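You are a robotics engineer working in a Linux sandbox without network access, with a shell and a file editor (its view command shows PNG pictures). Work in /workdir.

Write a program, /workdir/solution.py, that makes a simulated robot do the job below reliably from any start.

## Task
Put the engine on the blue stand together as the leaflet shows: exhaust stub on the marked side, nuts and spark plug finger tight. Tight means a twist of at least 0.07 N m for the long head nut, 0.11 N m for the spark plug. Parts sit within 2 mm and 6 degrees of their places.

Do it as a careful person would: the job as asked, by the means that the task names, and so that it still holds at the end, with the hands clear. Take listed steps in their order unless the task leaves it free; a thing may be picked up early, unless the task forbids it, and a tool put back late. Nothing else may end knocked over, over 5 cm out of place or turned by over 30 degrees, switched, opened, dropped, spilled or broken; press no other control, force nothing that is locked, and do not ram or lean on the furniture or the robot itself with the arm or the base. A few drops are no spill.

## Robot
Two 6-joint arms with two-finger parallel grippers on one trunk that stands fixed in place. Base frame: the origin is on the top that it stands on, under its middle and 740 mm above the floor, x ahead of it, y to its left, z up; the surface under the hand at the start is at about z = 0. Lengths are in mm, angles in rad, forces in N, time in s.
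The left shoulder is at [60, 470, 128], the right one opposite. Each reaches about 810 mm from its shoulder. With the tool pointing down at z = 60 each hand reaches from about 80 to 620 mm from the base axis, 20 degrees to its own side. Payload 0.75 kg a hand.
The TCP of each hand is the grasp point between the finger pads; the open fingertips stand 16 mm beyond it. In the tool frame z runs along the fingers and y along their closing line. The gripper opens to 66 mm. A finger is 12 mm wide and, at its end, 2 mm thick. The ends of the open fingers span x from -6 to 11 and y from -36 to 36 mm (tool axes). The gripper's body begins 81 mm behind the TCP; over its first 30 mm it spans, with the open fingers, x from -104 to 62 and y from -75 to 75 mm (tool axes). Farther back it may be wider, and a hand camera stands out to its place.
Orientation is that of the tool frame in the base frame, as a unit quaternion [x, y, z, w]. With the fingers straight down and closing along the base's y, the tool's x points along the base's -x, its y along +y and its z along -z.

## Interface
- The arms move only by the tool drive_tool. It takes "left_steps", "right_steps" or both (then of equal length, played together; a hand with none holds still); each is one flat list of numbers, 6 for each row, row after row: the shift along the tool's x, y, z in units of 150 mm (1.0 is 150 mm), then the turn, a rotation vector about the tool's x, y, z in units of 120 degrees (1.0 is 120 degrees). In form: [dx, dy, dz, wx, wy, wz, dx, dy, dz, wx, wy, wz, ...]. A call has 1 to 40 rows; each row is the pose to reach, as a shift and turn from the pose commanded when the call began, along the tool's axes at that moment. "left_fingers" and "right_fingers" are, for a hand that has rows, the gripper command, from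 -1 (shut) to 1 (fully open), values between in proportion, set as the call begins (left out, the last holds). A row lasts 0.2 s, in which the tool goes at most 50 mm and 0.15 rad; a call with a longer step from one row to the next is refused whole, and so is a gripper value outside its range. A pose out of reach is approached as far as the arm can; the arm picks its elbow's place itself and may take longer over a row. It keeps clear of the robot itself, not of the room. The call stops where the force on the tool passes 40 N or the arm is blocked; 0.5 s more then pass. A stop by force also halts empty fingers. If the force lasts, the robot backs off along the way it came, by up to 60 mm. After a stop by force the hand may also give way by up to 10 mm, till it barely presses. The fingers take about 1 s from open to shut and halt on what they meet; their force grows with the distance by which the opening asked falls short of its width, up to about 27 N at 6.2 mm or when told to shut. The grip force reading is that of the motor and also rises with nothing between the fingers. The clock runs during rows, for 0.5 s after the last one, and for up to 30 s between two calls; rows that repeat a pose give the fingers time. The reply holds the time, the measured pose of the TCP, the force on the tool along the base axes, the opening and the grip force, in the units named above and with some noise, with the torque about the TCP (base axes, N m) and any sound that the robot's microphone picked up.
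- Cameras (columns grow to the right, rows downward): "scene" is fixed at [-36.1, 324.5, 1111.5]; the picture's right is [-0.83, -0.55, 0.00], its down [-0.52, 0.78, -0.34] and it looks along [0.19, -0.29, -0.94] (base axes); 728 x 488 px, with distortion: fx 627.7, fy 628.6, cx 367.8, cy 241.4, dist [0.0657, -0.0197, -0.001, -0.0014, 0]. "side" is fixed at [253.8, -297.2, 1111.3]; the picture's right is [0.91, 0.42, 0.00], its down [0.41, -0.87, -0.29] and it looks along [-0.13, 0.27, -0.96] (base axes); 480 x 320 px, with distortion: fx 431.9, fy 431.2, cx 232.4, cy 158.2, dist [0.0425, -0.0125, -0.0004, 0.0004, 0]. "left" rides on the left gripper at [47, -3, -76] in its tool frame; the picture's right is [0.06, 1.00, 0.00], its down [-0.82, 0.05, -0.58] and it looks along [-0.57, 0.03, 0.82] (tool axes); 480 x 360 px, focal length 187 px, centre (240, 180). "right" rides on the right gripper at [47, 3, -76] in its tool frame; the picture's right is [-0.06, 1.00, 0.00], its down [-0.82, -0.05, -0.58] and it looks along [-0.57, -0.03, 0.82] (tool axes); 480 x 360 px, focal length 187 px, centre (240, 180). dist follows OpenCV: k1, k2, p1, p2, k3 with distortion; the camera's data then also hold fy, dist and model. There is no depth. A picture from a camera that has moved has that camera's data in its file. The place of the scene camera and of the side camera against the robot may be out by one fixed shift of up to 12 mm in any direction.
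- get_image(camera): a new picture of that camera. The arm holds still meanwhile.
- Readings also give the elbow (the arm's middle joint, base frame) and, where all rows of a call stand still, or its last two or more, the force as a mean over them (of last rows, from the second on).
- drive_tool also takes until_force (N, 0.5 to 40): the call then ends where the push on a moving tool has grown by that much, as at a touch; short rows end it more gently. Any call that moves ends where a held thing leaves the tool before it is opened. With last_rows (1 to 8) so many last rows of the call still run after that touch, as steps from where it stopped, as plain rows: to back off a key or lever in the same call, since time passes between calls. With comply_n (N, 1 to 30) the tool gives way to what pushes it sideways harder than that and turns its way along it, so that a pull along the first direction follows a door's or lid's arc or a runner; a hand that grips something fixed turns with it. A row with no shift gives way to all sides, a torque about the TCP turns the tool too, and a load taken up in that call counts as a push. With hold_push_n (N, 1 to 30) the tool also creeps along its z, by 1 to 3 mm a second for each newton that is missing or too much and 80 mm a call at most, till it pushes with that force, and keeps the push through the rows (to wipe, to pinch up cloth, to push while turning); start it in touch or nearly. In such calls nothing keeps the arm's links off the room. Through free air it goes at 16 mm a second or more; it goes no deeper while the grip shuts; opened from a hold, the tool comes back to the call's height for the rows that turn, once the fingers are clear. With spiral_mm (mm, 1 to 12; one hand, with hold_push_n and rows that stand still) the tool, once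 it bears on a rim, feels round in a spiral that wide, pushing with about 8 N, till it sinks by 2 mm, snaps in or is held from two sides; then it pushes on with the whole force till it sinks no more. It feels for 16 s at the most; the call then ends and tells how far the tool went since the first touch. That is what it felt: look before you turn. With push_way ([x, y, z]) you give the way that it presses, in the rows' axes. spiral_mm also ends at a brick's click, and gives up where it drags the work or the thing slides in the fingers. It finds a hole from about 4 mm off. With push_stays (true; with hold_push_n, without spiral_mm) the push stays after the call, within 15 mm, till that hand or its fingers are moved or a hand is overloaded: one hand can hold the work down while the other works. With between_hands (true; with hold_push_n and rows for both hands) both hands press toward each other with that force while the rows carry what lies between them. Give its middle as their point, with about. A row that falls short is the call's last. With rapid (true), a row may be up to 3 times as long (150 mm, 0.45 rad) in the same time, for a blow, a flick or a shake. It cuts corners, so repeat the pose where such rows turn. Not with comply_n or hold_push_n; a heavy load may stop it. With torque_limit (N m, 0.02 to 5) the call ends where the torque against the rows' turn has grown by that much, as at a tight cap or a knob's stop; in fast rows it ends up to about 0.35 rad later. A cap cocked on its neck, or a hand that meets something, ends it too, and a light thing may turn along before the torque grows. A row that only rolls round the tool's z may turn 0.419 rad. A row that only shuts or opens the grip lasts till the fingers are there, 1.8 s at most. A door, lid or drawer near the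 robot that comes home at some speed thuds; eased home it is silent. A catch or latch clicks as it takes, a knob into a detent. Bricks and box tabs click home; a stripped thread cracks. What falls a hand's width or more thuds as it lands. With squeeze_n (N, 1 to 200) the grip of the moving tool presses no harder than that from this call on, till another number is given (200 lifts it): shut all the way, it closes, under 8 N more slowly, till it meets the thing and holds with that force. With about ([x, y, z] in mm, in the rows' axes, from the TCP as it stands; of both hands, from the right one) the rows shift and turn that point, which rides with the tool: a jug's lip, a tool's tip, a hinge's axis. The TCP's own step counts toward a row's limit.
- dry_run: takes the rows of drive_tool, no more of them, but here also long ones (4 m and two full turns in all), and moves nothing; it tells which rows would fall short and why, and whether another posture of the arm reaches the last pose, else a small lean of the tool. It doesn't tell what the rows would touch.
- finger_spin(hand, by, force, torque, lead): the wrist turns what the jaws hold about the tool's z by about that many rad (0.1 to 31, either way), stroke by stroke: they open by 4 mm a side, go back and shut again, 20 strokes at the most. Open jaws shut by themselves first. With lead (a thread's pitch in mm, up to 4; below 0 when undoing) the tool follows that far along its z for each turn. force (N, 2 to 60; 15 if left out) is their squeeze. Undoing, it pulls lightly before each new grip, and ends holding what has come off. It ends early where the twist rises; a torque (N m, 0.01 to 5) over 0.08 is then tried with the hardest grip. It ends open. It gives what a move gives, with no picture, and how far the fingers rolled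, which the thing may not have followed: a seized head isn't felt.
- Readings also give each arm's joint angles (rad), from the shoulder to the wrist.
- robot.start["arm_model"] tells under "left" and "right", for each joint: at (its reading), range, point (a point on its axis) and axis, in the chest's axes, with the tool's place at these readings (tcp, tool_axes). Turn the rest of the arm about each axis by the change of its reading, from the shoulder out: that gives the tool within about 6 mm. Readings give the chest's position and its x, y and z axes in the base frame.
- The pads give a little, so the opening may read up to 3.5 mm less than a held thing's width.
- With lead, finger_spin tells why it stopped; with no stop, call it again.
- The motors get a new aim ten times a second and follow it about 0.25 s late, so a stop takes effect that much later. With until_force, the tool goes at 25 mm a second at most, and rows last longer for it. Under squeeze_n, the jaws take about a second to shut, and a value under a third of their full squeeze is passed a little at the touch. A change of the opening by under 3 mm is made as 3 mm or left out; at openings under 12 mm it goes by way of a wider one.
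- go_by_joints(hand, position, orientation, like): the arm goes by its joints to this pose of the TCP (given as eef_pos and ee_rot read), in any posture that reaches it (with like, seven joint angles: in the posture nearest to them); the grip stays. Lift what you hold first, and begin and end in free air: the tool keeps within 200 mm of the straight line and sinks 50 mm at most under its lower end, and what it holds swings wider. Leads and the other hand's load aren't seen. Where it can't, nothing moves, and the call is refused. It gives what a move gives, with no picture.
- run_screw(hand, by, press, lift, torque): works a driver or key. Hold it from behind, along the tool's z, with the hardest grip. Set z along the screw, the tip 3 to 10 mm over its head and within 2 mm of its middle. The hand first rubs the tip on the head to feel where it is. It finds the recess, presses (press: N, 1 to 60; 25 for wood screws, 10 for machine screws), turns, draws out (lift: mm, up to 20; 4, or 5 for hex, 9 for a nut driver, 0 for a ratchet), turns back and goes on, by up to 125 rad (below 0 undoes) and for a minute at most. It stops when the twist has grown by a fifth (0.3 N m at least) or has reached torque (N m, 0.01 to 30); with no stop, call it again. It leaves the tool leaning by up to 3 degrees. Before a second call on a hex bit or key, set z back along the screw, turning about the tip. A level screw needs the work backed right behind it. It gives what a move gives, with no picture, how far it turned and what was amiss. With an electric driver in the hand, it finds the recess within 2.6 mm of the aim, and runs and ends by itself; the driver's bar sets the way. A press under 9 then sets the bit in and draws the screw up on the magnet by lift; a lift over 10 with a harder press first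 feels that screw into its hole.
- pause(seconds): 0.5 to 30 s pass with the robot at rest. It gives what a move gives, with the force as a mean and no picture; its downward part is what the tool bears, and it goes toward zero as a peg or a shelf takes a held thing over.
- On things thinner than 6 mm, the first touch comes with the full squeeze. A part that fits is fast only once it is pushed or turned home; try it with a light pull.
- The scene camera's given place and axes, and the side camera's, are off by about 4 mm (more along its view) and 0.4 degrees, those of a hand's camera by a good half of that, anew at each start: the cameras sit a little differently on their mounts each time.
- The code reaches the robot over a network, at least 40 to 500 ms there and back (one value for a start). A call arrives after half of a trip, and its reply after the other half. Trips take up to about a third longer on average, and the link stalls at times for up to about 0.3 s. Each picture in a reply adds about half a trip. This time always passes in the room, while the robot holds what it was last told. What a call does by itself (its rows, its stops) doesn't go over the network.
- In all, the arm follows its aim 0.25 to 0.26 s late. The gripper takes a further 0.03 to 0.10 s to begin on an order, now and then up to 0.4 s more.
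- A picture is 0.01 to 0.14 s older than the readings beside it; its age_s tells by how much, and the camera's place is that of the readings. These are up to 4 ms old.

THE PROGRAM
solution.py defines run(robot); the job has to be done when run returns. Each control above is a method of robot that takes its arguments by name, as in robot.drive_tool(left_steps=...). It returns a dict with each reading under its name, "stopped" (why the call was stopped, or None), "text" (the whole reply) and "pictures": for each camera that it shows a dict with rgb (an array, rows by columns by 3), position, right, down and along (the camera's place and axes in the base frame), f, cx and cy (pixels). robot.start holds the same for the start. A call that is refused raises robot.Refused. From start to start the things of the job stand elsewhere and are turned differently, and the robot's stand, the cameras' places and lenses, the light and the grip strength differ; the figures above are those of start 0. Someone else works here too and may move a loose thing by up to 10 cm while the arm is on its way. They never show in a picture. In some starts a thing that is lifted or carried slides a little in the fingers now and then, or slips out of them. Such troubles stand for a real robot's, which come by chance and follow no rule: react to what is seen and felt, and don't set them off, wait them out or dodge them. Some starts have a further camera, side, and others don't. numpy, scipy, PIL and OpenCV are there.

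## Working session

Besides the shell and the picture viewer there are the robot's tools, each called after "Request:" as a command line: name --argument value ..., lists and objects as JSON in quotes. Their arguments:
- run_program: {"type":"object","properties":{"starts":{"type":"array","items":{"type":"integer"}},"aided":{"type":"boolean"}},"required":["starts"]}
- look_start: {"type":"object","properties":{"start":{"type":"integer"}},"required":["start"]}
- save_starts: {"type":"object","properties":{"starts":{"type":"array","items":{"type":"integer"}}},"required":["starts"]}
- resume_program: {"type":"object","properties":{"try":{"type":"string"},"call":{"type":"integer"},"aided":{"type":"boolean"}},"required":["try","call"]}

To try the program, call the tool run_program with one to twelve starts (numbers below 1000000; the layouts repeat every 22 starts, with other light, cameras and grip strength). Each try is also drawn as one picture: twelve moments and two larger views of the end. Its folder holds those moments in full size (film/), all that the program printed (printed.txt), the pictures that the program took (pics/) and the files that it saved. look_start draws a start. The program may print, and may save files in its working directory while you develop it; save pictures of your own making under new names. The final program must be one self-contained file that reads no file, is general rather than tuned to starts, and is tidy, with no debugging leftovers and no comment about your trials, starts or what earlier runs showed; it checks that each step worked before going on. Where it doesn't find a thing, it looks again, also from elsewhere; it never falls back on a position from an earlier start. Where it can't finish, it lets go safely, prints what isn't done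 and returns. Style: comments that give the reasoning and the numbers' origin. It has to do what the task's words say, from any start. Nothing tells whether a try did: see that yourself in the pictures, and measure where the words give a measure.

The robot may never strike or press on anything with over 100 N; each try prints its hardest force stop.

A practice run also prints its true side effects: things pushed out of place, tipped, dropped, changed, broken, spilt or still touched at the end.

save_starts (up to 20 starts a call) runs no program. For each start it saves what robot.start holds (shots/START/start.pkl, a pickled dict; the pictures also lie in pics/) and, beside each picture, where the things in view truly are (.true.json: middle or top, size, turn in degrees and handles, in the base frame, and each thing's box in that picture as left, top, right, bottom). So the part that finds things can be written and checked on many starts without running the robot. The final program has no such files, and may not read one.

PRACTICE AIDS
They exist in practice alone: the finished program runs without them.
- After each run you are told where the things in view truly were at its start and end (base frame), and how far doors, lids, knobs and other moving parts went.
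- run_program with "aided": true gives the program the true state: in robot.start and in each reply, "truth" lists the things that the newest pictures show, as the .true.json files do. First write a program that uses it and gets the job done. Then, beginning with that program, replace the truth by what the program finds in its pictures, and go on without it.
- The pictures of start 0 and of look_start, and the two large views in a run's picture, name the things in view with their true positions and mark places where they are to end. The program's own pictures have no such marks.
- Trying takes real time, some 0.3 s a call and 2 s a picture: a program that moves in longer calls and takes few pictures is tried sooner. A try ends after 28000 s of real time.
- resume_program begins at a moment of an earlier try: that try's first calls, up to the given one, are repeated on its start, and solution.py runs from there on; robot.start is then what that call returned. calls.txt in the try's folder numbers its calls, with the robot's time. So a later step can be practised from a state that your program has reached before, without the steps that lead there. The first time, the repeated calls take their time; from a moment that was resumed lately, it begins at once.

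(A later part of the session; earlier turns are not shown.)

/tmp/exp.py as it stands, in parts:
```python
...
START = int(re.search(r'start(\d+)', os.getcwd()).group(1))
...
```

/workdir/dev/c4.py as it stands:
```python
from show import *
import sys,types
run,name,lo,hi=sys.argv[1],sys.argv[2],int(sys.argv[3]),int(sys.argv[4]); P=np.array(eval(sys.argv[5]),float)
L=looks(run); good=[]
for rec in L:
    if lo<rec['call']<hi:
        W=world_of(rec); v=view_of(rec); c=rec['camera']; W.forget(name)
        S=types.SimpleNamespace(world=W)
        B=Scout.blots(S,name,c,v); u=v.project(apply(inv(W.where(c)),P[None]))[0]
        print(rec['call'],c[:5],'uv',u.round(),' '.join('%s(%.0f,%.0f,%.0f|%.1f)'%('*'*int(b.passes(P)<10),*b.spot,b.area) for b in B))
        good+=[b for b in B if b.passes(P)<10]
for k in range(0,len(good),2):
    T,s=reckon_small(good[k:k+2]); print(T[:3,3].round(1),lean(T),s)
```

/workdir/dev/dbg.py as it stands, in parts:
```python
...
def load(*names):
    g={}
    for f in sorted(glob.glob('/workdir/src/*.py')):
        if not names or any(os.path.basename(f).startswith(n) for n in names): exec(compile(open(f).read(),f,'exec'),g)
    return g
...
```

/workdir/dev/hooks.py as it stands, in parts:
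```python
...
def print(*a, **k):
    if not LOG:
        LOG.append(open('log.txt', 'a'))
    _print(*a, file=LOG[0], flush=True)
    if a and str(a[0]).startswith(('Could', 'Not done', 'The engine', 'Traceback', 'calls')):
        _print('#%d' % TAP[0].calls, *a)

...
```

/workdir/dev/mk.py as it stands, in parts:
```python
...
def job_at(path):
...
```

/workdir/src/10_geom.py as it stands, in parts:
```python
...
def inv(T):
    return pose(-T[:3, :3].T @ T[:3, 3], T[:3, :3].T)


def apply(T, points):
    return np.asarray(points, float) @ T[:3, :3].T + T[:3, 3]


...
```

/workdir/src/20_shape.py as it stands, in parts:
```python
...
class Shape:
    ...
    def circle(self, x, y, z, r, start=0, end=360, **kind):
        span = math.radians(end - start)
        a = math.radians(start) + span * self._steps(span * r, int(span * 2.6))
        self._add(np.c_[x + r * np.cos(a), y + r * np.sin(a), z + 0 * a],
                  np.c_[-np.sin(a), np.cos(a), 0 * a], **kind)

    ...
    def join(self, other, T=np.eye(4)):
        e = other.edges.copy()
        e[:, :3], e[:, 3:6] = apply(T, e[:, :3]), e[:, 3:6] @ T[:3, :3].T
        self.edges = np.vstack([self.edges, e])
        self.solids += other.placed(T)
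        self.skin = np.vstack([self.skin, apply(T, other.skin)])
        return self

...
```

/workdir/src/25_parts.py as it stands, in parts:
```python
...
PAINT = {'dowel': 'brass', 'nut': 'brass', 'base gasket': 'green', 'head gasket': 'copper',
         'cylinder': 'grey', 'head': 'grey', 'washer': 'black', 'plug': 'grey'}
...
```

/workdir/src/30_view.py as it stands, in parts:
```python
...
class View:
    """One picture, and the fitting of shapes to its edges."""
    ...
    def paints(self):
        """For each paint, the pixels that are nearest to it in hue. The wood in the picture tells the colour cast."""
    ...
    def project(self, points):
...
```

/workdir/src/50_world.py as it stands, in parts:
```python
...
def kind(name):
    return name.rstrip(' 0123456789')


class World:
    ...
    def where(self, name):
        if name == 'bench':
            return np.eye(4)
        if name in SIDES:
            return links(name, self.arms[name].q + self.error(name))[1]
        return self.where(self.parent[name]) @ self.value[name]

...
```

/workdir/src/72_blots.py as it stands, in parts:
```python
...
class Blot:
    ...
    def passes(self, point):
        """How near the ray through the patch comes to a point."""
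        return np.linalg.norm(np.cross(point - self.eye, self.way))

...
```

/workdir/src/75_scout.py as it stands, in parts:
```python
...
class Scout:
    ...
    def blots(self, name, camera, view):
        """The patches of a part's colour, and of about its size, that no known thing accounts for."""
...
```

```bash
cd /workdir; sed -n 66,135p runs/038_start222/log.txt | cut -c1-170; echo ======; sed -n 64,112p runs/038_start236/log.txt | cut -c1-170; cd dev; python3 c4.py 38/222 'washer 2' 25 56 '(285,-39,9)'; python3 c4.py 38/236 'washer 2' 25 56 '(280,-228,19)'
```

```text
   #29 see r crankcase 0.58 moved [-0.44 -0.5  -0.86 -0.13  0.05  0.04]
   #29 see r washer 2 0.50 moved [ 0.09  0.09 -0.11 -0.15  0.29  0.03]
   #30 t108 r n10 by [130.67  95.82 134.93] miss [1.53 2.28 0.27] dq [ 0.01  0.51 -0.85 -0.07  0.17  0.26] F [-2.2 -4.4 -2.1]
== chaos drop washer 2 ('washer', 0.7) [287.57 -39.22 197.8 ]
   #31 drive_tool: {'right_fingers': -0.33333333333333337} None | heard: thud
   #31 t109 r fingers 22.0 -> 22.1 force 0.1 moved [0.4 0.9 0.2]
   #32 t110 r fingers 0.0 -> 0.0 force 25.2 moved [-0.6  0.2 -0.2]
Could not put on a washer: the washer is not where it was.
== trouble Lost('the washer is not where it was') call 32   File "solution.py", line 2771, in g
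    return f(self, what)
  File "solution.py", line 2528, in fit
    sure = fitting.run()
  File "solution.py", line 2211, in run
    raise Lost(self.name) from None

   #35 t112 r fingers 20.0 -> 20.0 force 0.1 moved [0.2 0.6 0.4]
== mark find washer 2 call 35 t 112.2 real 506 cpu 83 01:12:13
   #36 t117 r n18 by [  21.1 -305.2  112.3] miss [-1.8 -0.2 -0.2] dq [ 0.14 -0.66  0.68 -0.01 -0.53 -0.2 ] F [3.  1.8 1.6]
   blot washer 2 scene camera [ 159.59 -332.86    0.  ]
   #39 t123 r n9 by [-106.74  -10.93 -265.58] miss [1.04 2.63 1.68] dq [ 0.28 -0.25 -0.24  0.29 -0.11  0.11] F [ 2.7  0.5 -0.8]
   #40 see r crankcase 0.00 moved [0. 0. 0. 0. 0. 0.]
   #41 t127 r n11 by [-6.75 40.95 -0.99] miss [ 0.65 -1.85 -0.71] dq [-0.35  0.22  0.02 -0.13  0.17 -0.08] F [-2.1 -1.4  0.6]
   #42 see r crankcase 0.00 moved [0. 0. 0. 0. 0. 0.]
   inspect washer 2 [ 159.59 -332.86    0.  ] 0 False False
== inspected washer 2 False [ 159.59 -332.86    0.  ] ([94.0, -276.0, 22.0], 'tilt', 0, 'yaw', -114.0, 'z', [21.0, 23.0], 'back', 0) call 42
   blot washer 2 scene camera [ 154.89 -141.28   12.5 ]
   #43 t132 r n13 by [-42.71 177.15  25.87] miss [ 0.21 -0.35  0.23] dq [ 0.07 -0.02 -0.06 -0.3   0.16  0.57] F [-0.8 -2.8 -1.5]
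   #44 see r crankcase 0.72 moved [-0.21 -0.35 -0.63 -0.1   0.02  0.04]
   #45 t137 r n15 by [ 44.33   4.11 -14.3 ] miss [-0.73 -1.11 -0.9 ] dq [-0.06 -0.17  0.47  0.17 -0.33 -0.62] F [-3.  -2.8 -0.2]
   #46 see r crankcase 0.77 moved [-0.87  0.08  0.26  0.03  0.14  0.12]
   #48 t144 r n24 by [-26.85 -30.8   11.08] miss [ 1.35  0.9  -1.08] dq [ 0.06  0.18 -0.15 -0.11 -0.37 -0.21] F [ 1.1  3.2 -1. ]
   #49 see r crankcase 0.70 moved [ 0.23  1.15  3.82  0.57  0.08 -0.07]
   #50 t148 r n8 by [-17.71  -5.61   1.67] miss [ 1.21 -0.29  0.23] dq [-0.51  0.17 -0.14 -0.04  0.57  0.  ] F [ 2.5  1.2 -0.5]
   #51 see r crankcase 0.49 moved [-0.62  0.13  0.08  0.02  0.02  0.08]
   #52 t151 r n5 by [ 0.86 15.68  2.94] miss [-2.46 -1.58 -0.34] dq [ 0.17 -0.26  0.38  0.09  0.1   0.03] F [-1.8 -2.8 -0.4]
   #53 see r crankcase 0.75 moved [ 0.15  1.25  2.55  0.33 -0.11  0.02]
   reckon agreed 0.73 edges 0.39
   inspect washer 2 [ 154.89 -141.28   12.5 ] 2 True (array([ 157.06, -137.05,   11.74]), 0.0)
   #53 see r washer 2 0.38 moved [0. 0. 0. 0. 0. 0.]
== inspected washer 2 True [ 157.06 -137.05   12.41] lean 0 truth ([134.0, -185.0, 22.0], 'tilt', 0, 'yaw', -114.0, 'z', [21.0, 23.0], 'back', 0) call 53
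== found washer 2 board [ 156.3  -136.35   21.89] lean 0 truth ([134.0, -185.0, 22.0], 'tilt', 0, 'yaw', -114.0, 'z', [21.0, 23.0], 'back', 0) call 53
== mark fit washer 6 call 53 t 150.7 real 570 cpu 91 01:13:17
plan washer 2 right crankcase [24.  24.  91.5] lean 0 drop 0.0 merit 3.49 slant 25 25 (0, 0, 1)
   #54 t160 r fingers 24.1 -> 23.9 force 0.1 moved [-0.4  0.5  0.5]
   #55 t162 r n8 by [ 3.77 10.   38.73] miss [-0.57  0.5   0.37] dq [-0.05  0.   -0.06  0.45  0.02 -0.44] F [ 1.2 -0.4 -1.7]
   #56 see r board+ 0.67 moved [ 0.9   0.8  -0.6   0.01 -0.2   0.06]
   #56 see r washer 2 0.30 moved [0. 0. 0. 0. 0. 0.]
   #57 t166 r n7 by [ -0.29  -1.94 -67.78] miss [-0.01  0.34  0.08] dq [-0.02 -0.04  0.11  0.23 -0.29  0.03] F [-0.2  0.9  2.3]
   #58 see r board+ 0.62 moved [ 0.17 -0.49  0.09 -0.03 -0.04 -0.08]
   #58 see r washer 2 0.30 moved [0. 0. 0. 0. 0. 0.]
   #59 t170 r n8 by [ -0.38   3.1  -21.12] miss [-2.52 -0.2  -0.58] dq [ 0.42  0.04  0.   -0.23  0.23  0.45] F [-1.  -2.6  1. ]
   #60 see r board+ 0.56 moved [ 0.14 -0.24  0.12 -0.   -0.01 -0.06]
   #60 see r washer 2 0.31 moved [0. 0. 0. 0. 0. 0.]
take miss [0.88 2.4  0.42]
   #61 t174 r fingers 0.0 -> 10.4 force 32.9 moved [0.6 0.9 0.5]
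Could not put on a washer: the fingers shut to 10.4 mm, which is not the washer.
== trouble Trouble('the fingers shut to 10.4 mm, which is not the washer') call 61   File "solution.py", line 2201, in run
    self.take()
    ~~~~~~~~~^^
  File "solution.py", line 2882, in take
    _take(self)
    ~~~~~^^^^^^
  File "solution.py", line 2004, in take
    raise Trouble(f'the fingers shut to {self.pinch} mm, which is not the {self.part}')

   #64 t175 r fingers 20.0 -> 20.5 force 0.0 moved [-0.4  1.1  0.2]
   #65 t177 r n5 by [ 1.05 -0.28 40.15] miss [-0.25 -1.22 -0.05] dq [-0.1  -0.1   0.04  0.17  0.36 -0.46] F [-0.4  0.4 -3.1]
== mark fit washer 6 call 65 t 177.2 real 635 cpu 101 01:14:21
plan washer 2 right crankcase [24.  24.  91.5] lean 0 drop 0.0 merit 3.49 slant 25 25 (0, 0, 1)
   #66 t184 r fingers 24.1 -> 24.4 force 0.0 moved [1.4 1.7 2. ]
======
   #30 see r washer 2 0.94 moved [-0.06 -0.    0.13 -0.05 -0.33 -0.  ]
   #31 t110 r n5 by [ 69.27 -26.62  67.58] miss [0.93 0.72 0.12] dq [-0.06 -0.07 -0.03  0.04 -0.32 -0.02] F [-2.1 -3.3 -1. ]
== chaos drop washer 2 ('washer', 0.25) [ 284.05 -230.29  128.76]
   #32 t111 r fingers 22.3 -> 22.4 force 0.0 moved [ 0.1  0.  -0.5]
   #33 t113 r fingers 0.0 -> 0.0 force 22.5 moved [ 0.2 -0.1  0.1]
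Could not put on a washer: the washer is not where it was.
== trouble Lost('the washer is not where it was') call 33   File "solution.py", line 2771, in g
    return f(self, what)
  File "solution.py", line 2528, in fit
    sure = fitting.run()
  File "solution.py", line 2211, in run
    raise Lost(self.name) from None

   #36 t114 r fingers 20.0 -> 20.0 force 0.1 moved [-0.2 -0.   0.2]
== mark find washer 2 call 36 t 114.2 real 474 cpu 82 01:11:25
   #37 t117 r n10 by [  54.8 -199.4  182.4] miss [-0.7 -0.7 -0.7] dq [-0.22 -0.05  0.19  0.15  0.07 -0.4 ] F [-0.2  0.6 -0.7]
   blot washer 2 scene camera [ 218.56 -206.11   11.8 ]
   #41 t127 r n23 by [-129.67  229.23 -237.07] miss [0.27 1.17 0.27] dq [ 0.1   0.22 -0.32 -0.04  0.16  0.43] F [-0.2 -0.6  1.7]
   #42 see r crankcase 0.62 moved [-0.2  -0.31 -0.36 -0.06  0.05  0.01]
   #43 t130 r n10 by [ 30.67 -19.05  -7.87] miss [ 0.13 -0.35 -0.73] dq [ 0.05  0.01  0.03 -0.21 -0.15 -0.14] F [-2.9 -1.7  0.4]
   #44 see r crankcase 0.53 moved [-0.32 -0.75 -1.14 -0.2   0.    0.09]
   #45 t135 r n11 by [-25.39 -17.15   0.79] miss [-0.01  0.05 -0.89] dq [ 0.09  0.08  0.12  0.18 -0.29 -0.29] F [ 2.7  1.3 -0.3]
   #46 see r crankcase 0.69 moved [ 0.4   0.02 -0.15 -0.03 -0.08 -0.04]
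   #48 t141 r n22 by [-39.28  16.36  -3.04] miss [-0.42 -0.76  0.54] dq [-0.15 -0.29  0.12  0.38  0.02 -0.25] F [0.1 0.7 2.1]
   #49 see r crankcase 0.77 moved [-0.3  -0.1  -0.11 -0.02  0.07 -0.01]
   #51 t151 r n37 by [80.72 16.09 -2.13] miss [-0.02  0.11 -0.57] dq [-0.03  0.16 -0.07  0.08  0.07 -0.16] F [0.2 0.1 0.8]
   #52 see r crankcase 0.78 moved [ 0.34  0.97  0.97  0.26 -0.05 -0.1 ]
   reckon agreed 0.80 edges 0.57
   inspect washer 2 [ 218.56 -206.11   11.8 ] 1 True (array([ 217.83, -200.97,   15.16]), 0.0)
   #52 see r washer 2 0.41 moved [ 0.3   0.34 -0.01  0.   -0.01  0.  ]
== inspected washer 2 True [ 217.94 -200.6    12.7 ] lean 0 truth ([229.0, -251.0, 22.0], 'tilt', 0, 'yaw', -77.0, 'z', [21.0, 23.0], 'back', 0) call 52
== found washer 2 board [ 217.71 -200.85   22.18] lean 0 truth ([229.0, -251.0, 22.0], 'tilt', 0, 'yaw', -77.0, 'z', [21.0, 23.0], 'back', 0) call 52
== mark fit washer 6 call 52 t 151.0 real 527 cpu 91 01:12:17
plan washer 2 right crankcase [24.  24.  91.5] lean 0 drop 0.0 merit 3.97 slant 0 0 (0, 0, 1)
   #53 t168 r fingers 24.1 -> 24.1 force 0.0 moved [-1.3 -0.1 -1.8]
   #54 t172 r n14 by [-40.03   1.47  51.9 ] miss [ 0.93 -0.37  0.3 ] dq [-0.15  0.04 -0.11 -0.06  0.12 -0.11] F [ 1.8  2.4 -1.3]
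   #55 see r board+ 0.76 moved [ 1.27 -0.51 -0.24 -0.12 -0.11  0.1 ]
   #55 see r washer 2 0.51 moved [-0.42 -0.16 -0.13  0.02 -0.01  0.  ]
   #56 t176 r n7 by [ -1.73  -1.26 -66.17] miss [-0.47  0.66  0.67] dq [ 0.16 -0.19  0.08 -0.05 -0.17  0.15] F [0.4 0.4 0.5]
   #57 see r board+ 0.68 moved [-0.3   0.39 -0.03  0.05  0.05  0.07]
   #57 see r washer 2 0.31 moved [0. 0. 0. 0. 0. 0.]
   #58 t180 r n8 by [  0.58  -0.12 -22.47] miss [ 0.22 -0.68  0.47] dq [-0.12 -0.22  0.18  0.04 -0.11 -0.06] F [0.6 0.6 1. ]
   #59 see r board+ 0.66 moved [ 0.01 -0.14  0.21  0.02  0.02 -0.04]
   #59 see r washer 2 0.28 moved [0. 0. 0. 0. 0. 0.]
take miss [-0.66  0.19 -0.23]
   #60 t184 r fingers 0.0 -> 10.5 force 31.0 moved [-0.3 -1.  -2. ]
Could not put on a washer: the fingers shut to 10.5 mm, which is not the washer.
== trouble Trouble('the fingers shut to 10.5 mm, which is not the washer') call 60   File "solution.py", line 2201, in run
    self.take()
27 right uv [147. 209.] 
29 right uv [151. 177.] (248,-162,0|0.4) (157,-141,16|0.2) (167,-69,0|0.4)
40 right uv [732.  81.] 
42 right uv [384. 356.] 
44 right uv [108. 168.] (158,-141,15|0.2)
46 right uv [301. 259.] (124,-89,0|0.2)
49 right uv [-54.  63.] (-48,-200,0|0.3) (-48,-176,0|0.3)
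51 right uv [116. 138.] 
53 right uv [ 43. 124.] (156,-142,12|0.2)
26 right uv [332. 200.] (259,-162,0|0.4) (218,-202,21|1.1)
28 right uv [332. 200.] 
30 right uv [315. 167.] (261,-162,0|0.4) (221,-217,12|0.3) (224,-232,12|0.3)
42 right uv [148. -14.] (220,-206,14|0.2)
44 right uv [232. -27.] 
46 right uv [130.  60.] 
49 right uv [306. -20.] 
52 right uv [217. 174.] 
55 right uv [297. 143.] (274,-160,0|0.2)
```

```bash
cd /workdir; ls runs/038_start222/pics | sed -n 1,40p | tr '\n' ' '; echo; ls runs/038_start236/pics | sed -n 1,40p | tr '\n' ' '; cat dev/hooks.py | head -150
```

```text
000_left.json 000_left.png 000_right.json 000_right.png 000_scene.json 000_scene.png 000_side.json 000_side.png 003_left.json 003_left.png 005_left.json 005_left.png 010_left.json 010_left.png 013_scene.json 013_scene.png 014_side.json 014_side.png 017_right.json 017_right.png 019_right.json 019_right.png 024_right.json 024_right.png 030_right.json 030_right.png 032_right.json 032_right.png 035_right.json 035_right.png 037_right.json 037_right.png 040_right.json 040_right.png 045_scene.json 045_scene.png 046_right.json 046_right.png 050_scene.json 050_scene.png 
000_left.json 000_left.png 000_right.json 000_right.png 000_scene.json 000_scene.png 000_side.json 000_side.png 003_left.json 003_left.png 005_left.json 005_left.png 008_left.json 008_left.png 012_scene.json 012_scene.png 013_side.json 013_side.png 017_right.json 017_right.png 020_right.json 020_right.png 022_right.json 022_right.png 029_right.json 029_right.png 032_right.json 032_right.png 034_right.json 034_right.png 037_right.json 037_right.png 039_right.json 039_right.png 044_scene.json 044_scene.png 045_right.json 045_right.png 048_scene.json 048_scene.png 

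# ---- development hooks
import pickle, resource, os, time, traceback, zlib
np.set_printoptions(suppress=True, linewidth=220, precision=2)
T0 = time.time()
CAP = 5400
_print = print
LOG = []
def print(*a, **k):
    if not LOG:
        LOG.append(open('log.txt', 'a'))
    _print(*a, file=LOG[0], flush=True)
    if a and str(a[0]).startswith(('Could', 'Not done', 'The engine', 'Traceback', 'calls')):
        _print('#%d' % TAP[0].calls, *a)

trace = print


class Tap:
    def __init__(s, robot, calls=0):
        s._r, s.start, s.Refused, s.calls, s.t, s.log = robot, robot.start, robot.Refused, calls, 0, []

    def __getattr__(s, name):
        f = getattr(s._r, name)
        def g(**kw):
            if time.time() - T0 > CAP:
                raise KeyboardInterrupt
            r = f(**kw)
            s.calls += 1
            s.t = r.get('time_s', s.t)
            s.log.append((s.calls, name, kw, {k: v for k, v in r.items() if k != 'pictures'}))
            if r.get('stopped') or any(w in r['text'] for w in ('sound', 'reach', 'hear', 'thud', 'click', 'crack')):
                print('   #%d %s:' % (s.calls, name), {k: v for k, v in kw.items() if 'steps' not in k}, r.get('stopped'), '|', ' '.join(l for l in r['text'].split('\n') if not l.startswith(('left_', 'right_', 'chest', 'stopped', 'time_s')) and 'joints allow' not in l)[:400])
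            return r
        return g


def state(job_or_world):
    w = getattr(job_or_world, 'world', job_or_world)
    return dict(parent=dict(w.parent), value={k: v.copy() for k, v in w.value.items()}, slot=dict(w.slot), cov=w.cov.copy(), last_q=dict(w.last_q),
                arms={s: {k: (v.copy() if hasattr(v, 'copy') else v) for k, v in vars(a).items() if k not in ('robot', 'reply')} for s, a in w.arms.items()})


def restore(w, st):
    for k in ('parent', 'value', 'slot', 'cov', 'last_q'):
        setattr(w, k, st[k])
    for s, a in w.arms.items():
        old = dict(st['arms'][s])
        if old['doubt'].shape != (18, 18):
            old = {k: old[k] for k in ('q', 'aim', 'way', 'width', 'sag', 'friction')}
        vars(a).update(old)


TAP = [None]
LOOKS = []
def flush_looks():
    with open('looks.pkl', 'ab') as f:
        while LOOKS:
            f.write(pickle.dumps(LOOKS.pop(0)))

_see = World.see
def see(self, view, camera, name, others=(), **kw):
    before = inv(self.where(camera)) @ self.where(name)
    if not LOOKS or getattr(view, 'rec', None) is not LOOKS[-1]:
        flush_looks()
        st = state(self); st['cov'] = st['cov'].astype(np.float32)
        view.call = getattr(view, 'call', TAP[0].calls)
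        view.rec = dict(call=view.call, sum=int(view.rgb.sum()), camera=camera, before=st, focal=view.focal, centre=view.centre, dist=view.dist, seen=[])
        LOOKS.append(view.rec)
    share = _see(self, view, camera, name, others, **kw)
    after = inv(self.where(camera)) @ self.where(name)
    view.rec['seen'].append((name, list(others), share))
    view.rec['after'] = {k: v.copy() for k, v in self.value.items()}, dict(self.parent)
    if name not in SIDES or share < .6:
        d = untwist(inv(before) @ after) / spread(1, 1)
        print('   #%d see %s %s%s %.2f moved %s' % (TAP[0].calls, camera[0], name, '+' * bool(others), share, d))
    return share
World.see = see

_drive = Arm.drive
def drive(self, rows, *a, **kw):
    q0 = self.q
    r = _drive(self, rows, *a, **kw)
    A, B, C = (links(self.side, q)[1] for q in (q0, rows[-1], self.q))
    print('   #%d t%.0f %s n%d by %s miss %s dq %s F %s' % (TAP[0].calls, TAP[0].t, self.side[0], len(rows), B[:3, 3] - A[:3, 3], C[:3, 3] - B[:3, 3], self.q - rows[-1], self.force))
    return r
Arm.drive = drive

_fingers = Arm.fingers
def fingers(self, width, *a, **kw):
    A = links(self.side, self.q)[1]
    r = _fingers(self, width, *a, **kw)
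    print('   #%d t%.0f %s fingers %.1f -> %.1f force %.1f moved %s' % (TAP[0].calls, TAP[0].t, self.side[0], width, self.width, self.reply[self.side + '_grasp_force'], links(self.side, self.q)[1][:3, 3] - A[:3, 3]))
    return r
Arm.fingers = fingers


SEATS = [seat for step in STEPS for seat in step]


def mark(job, label):
    print('== mark', label, 'call', TAP[0].calls, 't', TAP[0].t, 'real %.0f cpu %.0f' % (time.time() - T0, time.process_time()), time.strftime('%H:%M:%S'), flush=True)
    own = dict(calibrated=job.calibrated, fitted={SEATS.index(s): n for s, n in job.fitted.items()}, tight=[SEATS.index(s) for s in job.tight], shares=job.scout.shares, fixed=job.scout.fixed,
               lost=job.lost, old={n: dataclasses.astuple(h) for n, h in job.homes.items()})
    st = state(job); st['cov'] = st['cov'].astype(np.float64)
    pickle.dump(dict(state=st, calls=TAP[0].calls, own=own, homes={s: h.home for s, h in job.hands.items()},
                     pictures={s: TAP[0].start['pictures'][s] for s in SIDES}), open('mark_%04d.pkl' % TAP[0].calls, 'wb'))
    pickle.dump(TAP[0].log, open('calls.pkl', 'wb'))


def resumed(robot, blob):
    import base64
    m = pickle.loads(zlib.decompress(base64.b64decode(blob)))
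    TAP[0].calls = m['calls']
    robot.start = dict(m['base'], pictures=m['pictures'])
    job = Job(robot)
    restore(job.world, m['state'])
    own = m['own']
    job.calibrated, job.fitted, job.tight = own['calibrated'], {SEATS[k]: n for k, n in own['fitted'].items()}, {SEATS[k] for k in own['tight']}
    job.scout.shares, job.scout.fixed = own['shares'], own['fixed']
    w = job.world
    job.lost = own.get('lost') or {n: w.where('crankcase')[:2, 3] + 1 for n, p in w.parent.items() if p is None and kind(n) in GRIPS}
    job.homes = {n: Seat(*h) for n, h in own.get('old', {}).items()}
    for k, (part, T) in enumerate(ON_BOARD):
        job.homes.setdefault(f'{part} {k}', Seat(part, 'board', T, 30 + 7.5 * (part == 'plug'), 5 + 7.5 * (part == 'plug'), 0))
    for s, h in job.hands.items():
        h.home = m['homes'][s]
    return job


def marked(name):
    f = getattr(Job, name)
    def g(self, what):
        mark(self, '%s %s' % (name, '%s %d' % (what.kind, SEATS.index(what)) if isinstance(what, Seat) else getattr(what, 'side', what)))
        return f(self, what)
    setattr(Job, name, g)
for _name in ('fit', 'screw', 'calibrate', 'find'):
    marked(_name)


def wrapped(main):
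    def run(robot):
        TAP[0] = Tap(robot)
        try:
            main(TAP[0])
        except BaseException:
            print(traceback.format_exc())
        print('calls', TAP[0].calls, 'robot s', TAP[0].t, 'real s %.0f' % (time.time() - T0), 'cpu %.0f' % time.process_time(), 'rss', resource.getrusage(0).ru_maxrss // 1024)
        flush_looks()
```

```bash
cd /workdir; cat src/50_world.py src/60_hand.py
```

```text
# ------------------------------------------------------------------ what is where

# The hand cameras in the tool frame: the mean of their given places over many pictures.
MOUNTS = {'left': twist([47.2, -2.8, -75.85, -.4896, -.4626, 1.4591]),
          'right': twist([47.2, 2.8, -75.85, -.4684, -.4975, 1.5748])}
# How far the joints stray from reading + offset (degrees): what a fit of many hand pictures leaves over.
PLAY = np.array([.06, .08, .08, .15, .15, .15])


def kind(name):
    return name.rstrip(' 0123456789')


class World:
    """One Kalman filter over all that is uncertain, fed with pictures.

    The readings miss the hand by several degrees, but by nearly constant
    offsets of the joints. So the filter holds these offsets, a small play that
    changes as the arm moves, the cameras' mounts, and the pose of each thing
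    on what carries it: the bench, another thing or a hand.
    """

    def __init__(self, arms):
        self.arms = arms
        self.parent, self.value, self.slot = {}, {}, {}
        self.cov = np.zeros((0, 0))
        self.last_q = {side: arm.q for side, arm in arms.items()}
        for side in arms:
            self.put(side + ' offset', None, np.zeros(6), [.6, .6, .6, 2.6, 2.6, 2.6])
            self.put(side + ' play', None, np.zeros(6), PLAY)
            self.put(side + ' camera', side, MOUNTS[side], spread((1.2, 1.2, 4), .25))

    def put(self, name, parent, value, sigma):
        """Start an estimate anew."""
        if name not in self.slot:
            self.slot[name] = slice(len(self.cov), len(self.cov) + 6)
            self.cov = np.pad(self.cov, (0, 6))
        self.parent[name], self.value[name] = parent, value
        self.cov[self.slot[name]] = self.cov[:, self.slot[name]] = 0
        self.loosen(name, sigma)

    def loosen(self, name, sigma):
        ways = sigma if np.ndim(sigma) == 2 else np.diag(sigma)
        self.cov[self.slot[name], self.slot[name]] += ways @ ways.T

    def hand_over(self, name, parent, sigma):
        self.put(name, parent, inv(self.where(parent)) @ self.where(name), sigma)

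    def forget(self, name):
        self.parent[name] = None

    def follow(self):
        """The play is renewed within about 15 degrees of a joint's travel."""
        for side, arm in self.arms.items():
            keep, s = math.exp(-.02 - abs(arm.q - self.last_q[side]).max() / 15), self.slot[side + ' play']
            self.value[side + ' play'] = self.value[side + ' play'] * keep
            self.cov[s] *= keep
            self.cov[:, s] *= keep
            self.loosen(side + ' play', PLAY * math.sqrt(1 - keep ** 2))
            self.last_q[side] = arm.q

    def error(self, side):
        return self.value[side + ' offset'] + self.value[side + ' play']

    def where(self, name):
        if name == 'bench':
            return np.eye(4)
        if name in SIDES:
            return links(name, self.arms[name].q + self.error(name))[1]
        return self.where(self.parent[name]) @ self.value[name]

    def reading_for(self, side, T):
        """What the joints read when the tool truly is at T."""
        return joints(side, T) - self.error(side)

    def chain(self, name):
        if name in SIDES:
            return [name + ' offset', name + ' play']
        return [] if name == 'bench' else [name] + self.chain(self.parent[name])

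    def known(self, name):
        return name == 'bench' or name in SIDES or bool(name) and self.known(self.parent.get(name))

    def things(self):
        return [name for name in self.parent if kind(name) in SHAPES and self.known(name)]

    def carried_by(self, name):
        return [n for n, parent in self.parent.items() if parent == name and kind(n) in SHAPES]

    def shape(self, name, others=()):
        """The shape of a thing or gripper in its own frame, joined with some that it carries."""
        own = gripper_shape(self.arms[name].width) if name in SIDES else SHAPES[kind(name)]
        if name in TUMBLED and self.known(name) and lean(self.where(name)) > 30:
            own = TUMBLED[name]
        whole = Shape(brass=own.brass).join(own)
        for other in others:
            whole.join(SHAPES[kind(other)], self.value[other])
        return whole

    def covers(self, camera, skip):
        """The solids that may hide something, in the camera's frame."""
        back = inv(self.where(camera))
        solids = robot_shape().placed(back)
        for name in set(self.things() + list(SIDES)) - set(skip):
            solids += self.shape(name).placed(back @ self.where(name))
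        return solids

    def landmarks(self):
        """What is fixed or fitted, and large enough to tell where a hand is."""
        return ['crankcase'] + [name for name in ('cylinder', 'head') if self.parent.get(name) == 'crankcase']

    def height(self, name, points):
        """How far the lowest of some points lies over what is beneath it, the named thing aside."""
        solids, lows = self.covers('bench', [name, *SIDES]), []
        for x, y, z in points:
            # Start 4 mm up, since a point may be believed a little too deep.
            under = depth(np.array([(0, 0, -1.)]), [planes @ shift(x, y, z + 4) for planes in solids])[0]
            lows.append(min(z, under - 4))
        return min(lows)

    def nudge(self, name, step):
        old = self.value[name]
        self.value[name] = old + step if old.ndim == 1 else old @ twist(step)
        return old

    def expect(self, camera, name):
        """A thing's pose in a camera, and its derivative by the filter's state."""
        T = inv(self.where(camera)) @ self.where(name)
        H = np.zeros((6, len(self.cov)))
        for key in set(self.chain(camera)) ^ set(self.chain(name)):
            for k, step in enumerate(np.eye(6) * 1e-5):
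                old = self.nudge(key, step)
                H[:, self.slot[key].start + k] = untwist(inv(T) @ inv(self.where(camera)) @ self.where(name)) / 1e-5
                self.value[key] = old
        return T, H

    def see(self, view, camera, name, others=(), least=.4, jump=None):
        """Look for a thing (as one with others) where it should be, and take in what shows.

        Gives the share of its edges that were found; under least, nothing is taken in.
        jump is the spread of a larger move that the thing may have made.
        """
        shape, covers = self.shape(name, others), self.covers(camera, [name, *others])
        prior, H = self.expect(camera, name)

        def fit():
            # The last term stands for the errors of the shape itself, which more pictures don't remove.
            cov = H @ self.cov @ H.T + np.diag(spread(.1, .1) ** 2)
            return (*view.find(shape, prior, cov, covers), cov)

        T, share, info, cov = fit()
        if jump is not None and share < .55:
            before = self.cov.copy()
            self.loosen(name, jump)
            # Mere freedom gains up to 0.1 on other things' edges; a true jump gains 0.2 or more.
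            if (wide := fit())[1] > max(least + .05, share + .15):
                T, share, info, cov = wide
            else:
                self.cov = before
        if share >= least:
            gain = self.cov @ H.T @ np.linalg.inv(cov)
            step = gain @ untwist(inv(prior) @ T)
            for key, s in self.slot.items():
                self.nudge(key, step[s])
            self.cov -= gain @ (cov - np.linalg.inv(info)) @ gain.T
            self.cov = (self.cov + self.cov.T) / 2
        return share


# The bench stands in a corner of the room, and the robot may stand at its very end: keep 10 mm off the
# nearest that the walls can then be.
RIGHT_WALL, BACK_WALL = -578., 570.


class Room:
    """The room for one arm to move in, as the world is believed to be now."""

    def __init__(self, world, side, width, skip=(), laden=True):
        self.world, self.side = world, side
        self.hand = camera_shape().join(gripper_shape(width))
        held = world.carried_by(side)
        self.laden = laden and bool(held)
        for name in held if laden else ():
            self.hand.join(SHAPES[kind(name)], world.value[name])
        self.hand_solids = stacked(self.hand.solids)
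        scene = Shape().join(robot_shape())
        for name in set(world.things() + list(SIDES)) - {side, *held, *skip}:
            scene.join(world.shape(name), world.where(name))
        self.solids, self.skin = stacked(scene.solids), scene.skin

    def around(self, T):
        """Clearance of the gripper, and what it holds, at the true tool pose T."""
        middle = apply(T, (0, 0, -80))
        solids = self.solids[(self.solids @ np.r_[middle, 1]).max(1) < 200]
        near = self.skin[np.linalg.norm(self.skin - middle, axis=1) < 200]
        own = apply(T, self.hand.skin)
        walls = min(own[:, 2].min(), own[:, 1].min() - RIGHT_WALL, BACK_WALL - own[:, 0].max())
        return min(walls, distance(own, solids), distance(apply(inv(T), near), self.hand_solids))

    def at(self, q):
        """Clearance of the hand, the forearm (30 mm from its axis) and the upper arm's knee at joint readings q."""
        q = q + self.world.error(self.side)
        elbow, tool = links(self.side, q)
        forearm = apply(elbow, np.linspace((0, 0, 0), (FOREARM, 0, 0), 10))
        knee = apply(elbow @ turn('y', 90 - q[2]), (-60, 0, 0))
        # The knee is 70 mm wide and stands out by 15 mm. A third of the usual margins will do for it.
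        corner = knee[1] - 35 * abs(math.cos(math.radians(q[0]))) - 15 * abs(math.sin(math.radians(q[0])))
        return min(self.around(tool), distance(forearm, self.solids) - 30, 3 * (corner - RIGHT_WALL))

    def route(self, a, b, margin=22.):
        """Rows from a to b that keep the margin (near the ends, what can be had there), or None.

        Straight lines in joint angles never pass a limit. Detours lift the arm at shoulder or elbow.
        """
        ends = [(links(self.side, q)[1], self.at(q)) for q in (a, b)]

        def clear(path):
            for q in paced(self.side, path, 14, 5):
                T = links(self.side, q)[1]
                if self.at(q) < min([margin] + [min(room, .6 * room) - .5 + .1 * gap(T, end)[0] for end, room in ends]):
                    return False
            return True

        def lifted(q, mm):
            up = joints(self.side, shift(0, 0, mm) @ links(self.side, q)[1])
            return np.clip(up if slack(up) > 0 else q - np.array([0, mm / 8, 0, 0, 0, 0]), LOWEST, HIGHEST)

        def cost(path):
            """The joints' travel and, since a load may slip, the height that it would fall from."""
            travel = np.abs(np.diff(path, axis=0) * (2, 2, 2, 1, 1, 1)).max(1).sum()
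            return travel + (np.mean([links(self.side, q)[1][2, 3] for q in paced(self.side, path)]) if self.laden else 0)

        chance = np.random.default_rng(0)
        lifts = (0, 20, 45, 75, 110, 150, 200, 280)
        paths = [[a, b]] + [[a, lifted(a, i), lifted(b, j), b] for i in lifts for j in lifts]
        for _ in range(150):
            up, down = lifted(a, chance.uniform(0, 150)), lifted(b, chance.uniform(0, 150))
            between = (up + down) / 2 + chance.normal((-10, -10, -10, 0, 0, 0), (15, 15, 15, 15, 15, 40))
            paths.append([a, up, np.clip(between, LOWEST, HIGHEST), down, b])
        paths.sort(key=cost)
        return next((paced(self.side, path) for path in paths if clear(path)), None)


# ------------------------------------------------------------------ a hand and its camera

class Trouble(Exception):
    """Something went wrong that a new attempt may mend."""


class Lost(Trouble):
    """A thing isn't where it was believed to be."""

    def __init__(self, name):
        super().__init__(f'the {kind(name)} is not where it was')
        self.name = name


class Hand:
    """Moves one arm by true poses, as the world's filter knows them."""

    def __init__(self, world, side):
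        self.world, self.side, self.arm = world, side, world.arms[side]
        self.camera, self.home = side + ' camera', self.arm.q
        self.view = View(self.arm.robot.start['pictures'][side])
        world.see(self.view, self.camera, side)

    def tool(self):
        return self.world.where(self.side)

    def reading(self, T):
        return self.world.reading_for(self.side, T)

    def room(self, width=None, **options):
        return Room(self.world, self.side, self.arm.width if width is None else width, **options)

    def snap(self):
        self.world.follow()
        self.view = View(self.arm.robot.get_image(camera=self.side)['pictures'][self.side])
        self.world.see(self.view, self.camera, self.side, least=.6)

    def see(self, name, others=(), **options):
        return self.world.see(self.view, self.camera, name, others, **options)

    def look(self, name, base='crankcase', **options):
        """Take a picture, find the hand's own place by the base in it, and then the thing; gives its share."""
        self.snap()
        if base not in ('crankcase', 'bench'):
            self.see(base, [other for other in self.world.carried_by(base) if other != name])
        for landmark in self.world.landmarks() if base == 'crankcase' else ():
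            if landmark != name:
                self.see(landmark)
        return self.see(name, **options)

    def travel(self, q, **options):
        rows = self.room(**options).route(self.arm.q, q)
        if rows is None:
            raise Trouble(f'no free way for the {self.side} arm')
        if not self.arm.drive(rows):
            raise Trouble(f'the {self.side} arm was stopped: {self.arm.stopped}')

    def go(self, T, **options):
        self.travel(self.reading(T), **options)

    def follow(self, poses, **options):
        rows = np.array([self.reading(T) for T in poses])
        return self.arm.drive(np.clip(rows, LOWEST - .5, HIGHEST + .5), **options)

    def slide(self, T, pace=10., **options):
        """Along a straight line, pace mm a row."""
        start = self.tool()
        step = untwist(inv(start) @ T)
        n = math.ceil(max(np.divide(gap(start, T), (pace, 4.))) + 1e-6)
        return self.follow([start @ twist(step * k / n) for k in range(1, n + 1)], **options)

    def sink(self, T, heights, **options):
        """Straight down the line over T; the first row puts the tool on that line."""
        return self.follow([shift(0, 0, h) @ T for h in heights], **options)

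    def lift(self, mm, **options):
        return self.slide(shift(0, 0, mm) @ self.tool(), **options)

    def back_off(self):
        """Rise until the hand is 25 mm clear of everything, or as far as the arm reaches."""
        room = self.room()
        for mm in range(0, 130, 10):
            q = self.reading(shift(0, 0, mm) @ self.tool())
            if room.at(q) > 25 or slack(self.reading(shift(0, 0, mm + 10) @ self.tool())) < 0:
                break
        if mm:
            self.lift(mm, free=False)

    def away(self):
        return abs(self.arm.q - self.home).max() > 5

    def go_home(self):
        if self.away():
            self.travel(self.home)

    def shows(self, T, name, place, covers):
        """How much of a thing at place the camera would see from the tool pose T (0 to 1)."""
        seen = inv(T @ self.world.value[self.camera]) @ place
        shape = SHAPES[kind(name)]
        return self.view.sight(shape, seen, covers)[4].sum() / shape.edges[:, 8].sum()

    def viewpoints(self, point, far, margin, tilts=(-45, -30, -15, 0, 15)):
        """Joint readings, nearest first, that put a point into the picture's free upper half, far mm off."""
        room, found = self.room(), []
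        ahead = apply(self.world.value[self.camera], np.array([0, -.45, .89]) * far)
        for yaw, tilt in itertools.product(range(0, 360, 20), tilts):
            q = self.reading(upright(*point, yaw) @ turn('y', tilt) @ DOWN @ shift(*-ahead))
            if slack(q) > 2 and room.at(q) > margin:
                found.append(q)
        return sorted(found, key=lambda q: abs(q - self.arm.q).max())

    def views_of(self, name, distances):
        """Merits and joint readings of the views of a thing: the larger and the less hidden, the better."""
        world, place = self.world, self.world.where(name)
        mount, solids = world.value[self.camera], world.covers('bench', [name, *SIDES])
        fingers = gripper_shape(self.arm.width).placed(inv(mount))
        for far in distances:
            for q in self.viewpoints(apply(place, SHAPES[kind(name)].edges[:, :3].mean(0)), far, 20):
                T = links(self.side, q + world.error(self.side))[1]
                shown = self.shows(T, name, place, fingers + [planes @ T @ mount for planes in solids])
                yield shown * 150 / far - abs(q - self.arm.q).max() / 2000 + .05 * self.away(), q
```

```bash
cd /workdir/dev; cat dbg.py | head -60; cat > w1.py <<'EOF'
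"""w1.py RUN/START mark name pic truth : blots in a saved fixed-camera picture"""
from mk import *
import sys,json
def pic(path):
    d=json.load(open(path[:-4]+'.json')); d['rgb']=cv2.imread(path)[:,:,::-1].copy(); return d
if __name__=='__main__':
    d='/workdir/runs/'+sys.argv[1]; job=job_at(d+'/mark_%04d.pkl'%int(sys.argv[2])); W=job.world; name=sys.argv[3]; P=np.array(eval(sys.argv[4]),float); ims=[]
    for p in sys.argv[5:]:
        v=View(pic(d+'/pics/'+p+'.png')); c=p.split('_')[1]+' camera'
        B=job.scout.blots(name,c,v); u=v.project(apply(inv(W.where(c)),P[None]))[0]
        print(p,'uv',u.round(),' '.join('%s(%.0f,%.0f,%.0f|%.2f,%.1f)'%('*'*int(b.passes(P)<12),*b.spot,b.area,b.reach) for b in B))
        x,y=np.clip(u.astype(int),60,v.size-60); box=np.s_[y-60:y+60,x-60:x+60]
        m=v.rgb.copy(); m[v.paints[PAINT[kind(name)]]]=(255,0,255)
        for b in B: m[b.pixels[:,1],b.pixels[:,0]]=(0,255,0)
        for im in (v.rgb,m):
            im=cv2.resize(im[box],None,fx=4,fy=4,interpolation=cv2.INTER_NEAREST); cv2.circle(im,tuple(((u-(x-60,y-60))*4+2).astype(int)),40,(255,0,0),1); ims.append(im[:,:,::-1])
    cv2.imwrite('/workdir/v/a.png',np.vstack([np.hstack(ims[i:i+4]+[ims[0]*0]*(4-len(ims[i:i+4]))) for i in range(0,len(ims),4)]))
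EOF
ls ../runs/038_start222/pics | sed -n 38,50p | tr '\n' ' '; ls ../runs/038_start236/pics | sed -n 38,50p | tr '\n' ' '; ls ../runs/038_start222/*.pkl ../runs/038_start236/*.pkl | head -30
```

```text
import pickle,glob,os,sys
def load(*names):
    g={}
    for f in sorted(glob.glob('/workdir/src/*.py')):
        if not names or any(os.path.basename(f).startswith(n) for n in names): exec(compile(open(f).read(),f,'exec'),g)
    return g
import numpy as np,cv2
def overlay(view,items,sc=4,box=None,pad=12,size=None,label=''):
    pts=[view.sight(s,T,c)[1] for s,T,c in items]
    al=np.vstack(pts) if len(pts) and sum(map(len,pts)) else np.array([[150,0],[330,200]])
    if box is None:
        lo,hi=al.min(0)-pad,al.max(0)+pad; c=(lo+hi)/2; h=(hi-lo).max()/2
        box=(c[0]-h,c[1]-h,c[0]+h,c[1]+h)
    if size: sc=size/(box[2]-box[0])
    M=np.array([[sc,0,-box[0]*sc],[0,sc,-box[1]*sc]],float)
    im=cv2.warpAffine(np.ascontiguousarray(view.rgb[:,:,::-1]),M,(int(round((box[2]-box[0])*sc)),int(round((box[3]-box[1])*sc))),flags=cv2.INTER_CUBIC)
    for k,p in enumerate(pts):
        for u in p@M[:,:2].T+M[:,2]: cv2.circle(im,(int(u[0]*16),int(u[1]*16)),14,[(0,0,255),(0,255,0),(255,255,0),(255,0,255)][k%4],-1,cv2.LINE_AA,4)
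    cv2.putText(im,str(label),(4,16),0,.5,(0,255,255),1,cv2.LINE_AA)
    return im
def montage(ims,cols,out='/workdir/v/a.png'):
    ims=list(ims)
    while len(ims)%cols: ims.append(np.zeros_like(ims[0]))
    cv2.imwrite(out,np.vstack([np.hstack(ims[i:i+cols]) for i in range(0,len(ims),cols)]))
046_right.png 050_scene.json 050_scene.png 051_side.json 051_side.png 053_right.json 053_right.png 056_right.json 056_right.png 059_right.json 059_right.png 061_right.json 061_right.png 045_right.png 048_scene.json 048_scene.png 049_side.json 049_side.png 053_right.json 053_right.png 055_right.json 055_right.png 058_right.json 058_right.png 061_right.json 061_right.png ../runs/038_start222/calls.pkl
../runs/038_start222/looks.pkl
../runs/038_start222/mark_0000.pkl
../runs/038_start222/mark_0007.pkl
../runs/038_start222/mark_0017.pkl
../runs/038_start222/mark_0035.pkl
../runs/038_start222/mark_0053.pkl
../runs/038_start222/mark_0065.pkl
../runs/038_start222/mark_0077.pkl
../runs/038_start222/mark_0108.pkl
../runs/038_start222/mark_0128.pkl
../runs/038_start222/mark_0141.pkl
../runs/038_start236/calls.pkl
../runs/038_start236/looks.pkl
../runs/038_start236/mark_0000.pkl
../runs/038_start236/mark_0006.pkl
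../runs/038_start236/mark_0017.pkl
../runs/038_start236/mark_0036.pkl
../runs/038_start236/mark_0052.pkl
../runs/038_start236/mark_0064.pkl
../runs/038_start236/mark_0076.pkl
../runs/038_start236/mark_0088.pkl
../runs/038_start236/mark_0100.pkl
```

```bash
cd /workdir/dev; python3 w1.py 038_start222 35 'washer 2' '(285,-39,9)' 050_scene 051_side; cp ../v/a.png ../v/b.png; python3 w1.py 038_start236 36 'washer 2' '(280,-228,19)' 048_scene 049_side; python3 -c "
import cv2,numpy as np
cv2.imwrite('/workdir/v/a.png',np.vstack([cv2.imread('/workdir/v/b.png'),cv2.imread('/workdir/v/a.png')]))"
```

```text
050_scene uv [393. 277.] (155,-141,13|0.34,0.4) (160,-333,0|0.79,1.4) (133,-322,0|0.23,0.5) (117,-314,0|0.15,0.2) (101,-307,0|0.47,1.5) (72,-294,0|0.50,0.8) (54,-286,0|0.38,0.9) (32,-279,0|0.16,0.5)
051_side uv [230. 207.] (152,-134,19|0.17,0.1) (64,18,0|0.51,0.6)
048_scene uv [465. 367.] (162,94,0|0.36,0.6) (219,-206,12|0.18,0.3)
049_side uv [249. 165.] (545,-271,0|1.79,0.8) (417,-143,0|1.08,0.4) (-43,-45,0|0.87,0.3) (-41,371,0|3.12,1.2)
```

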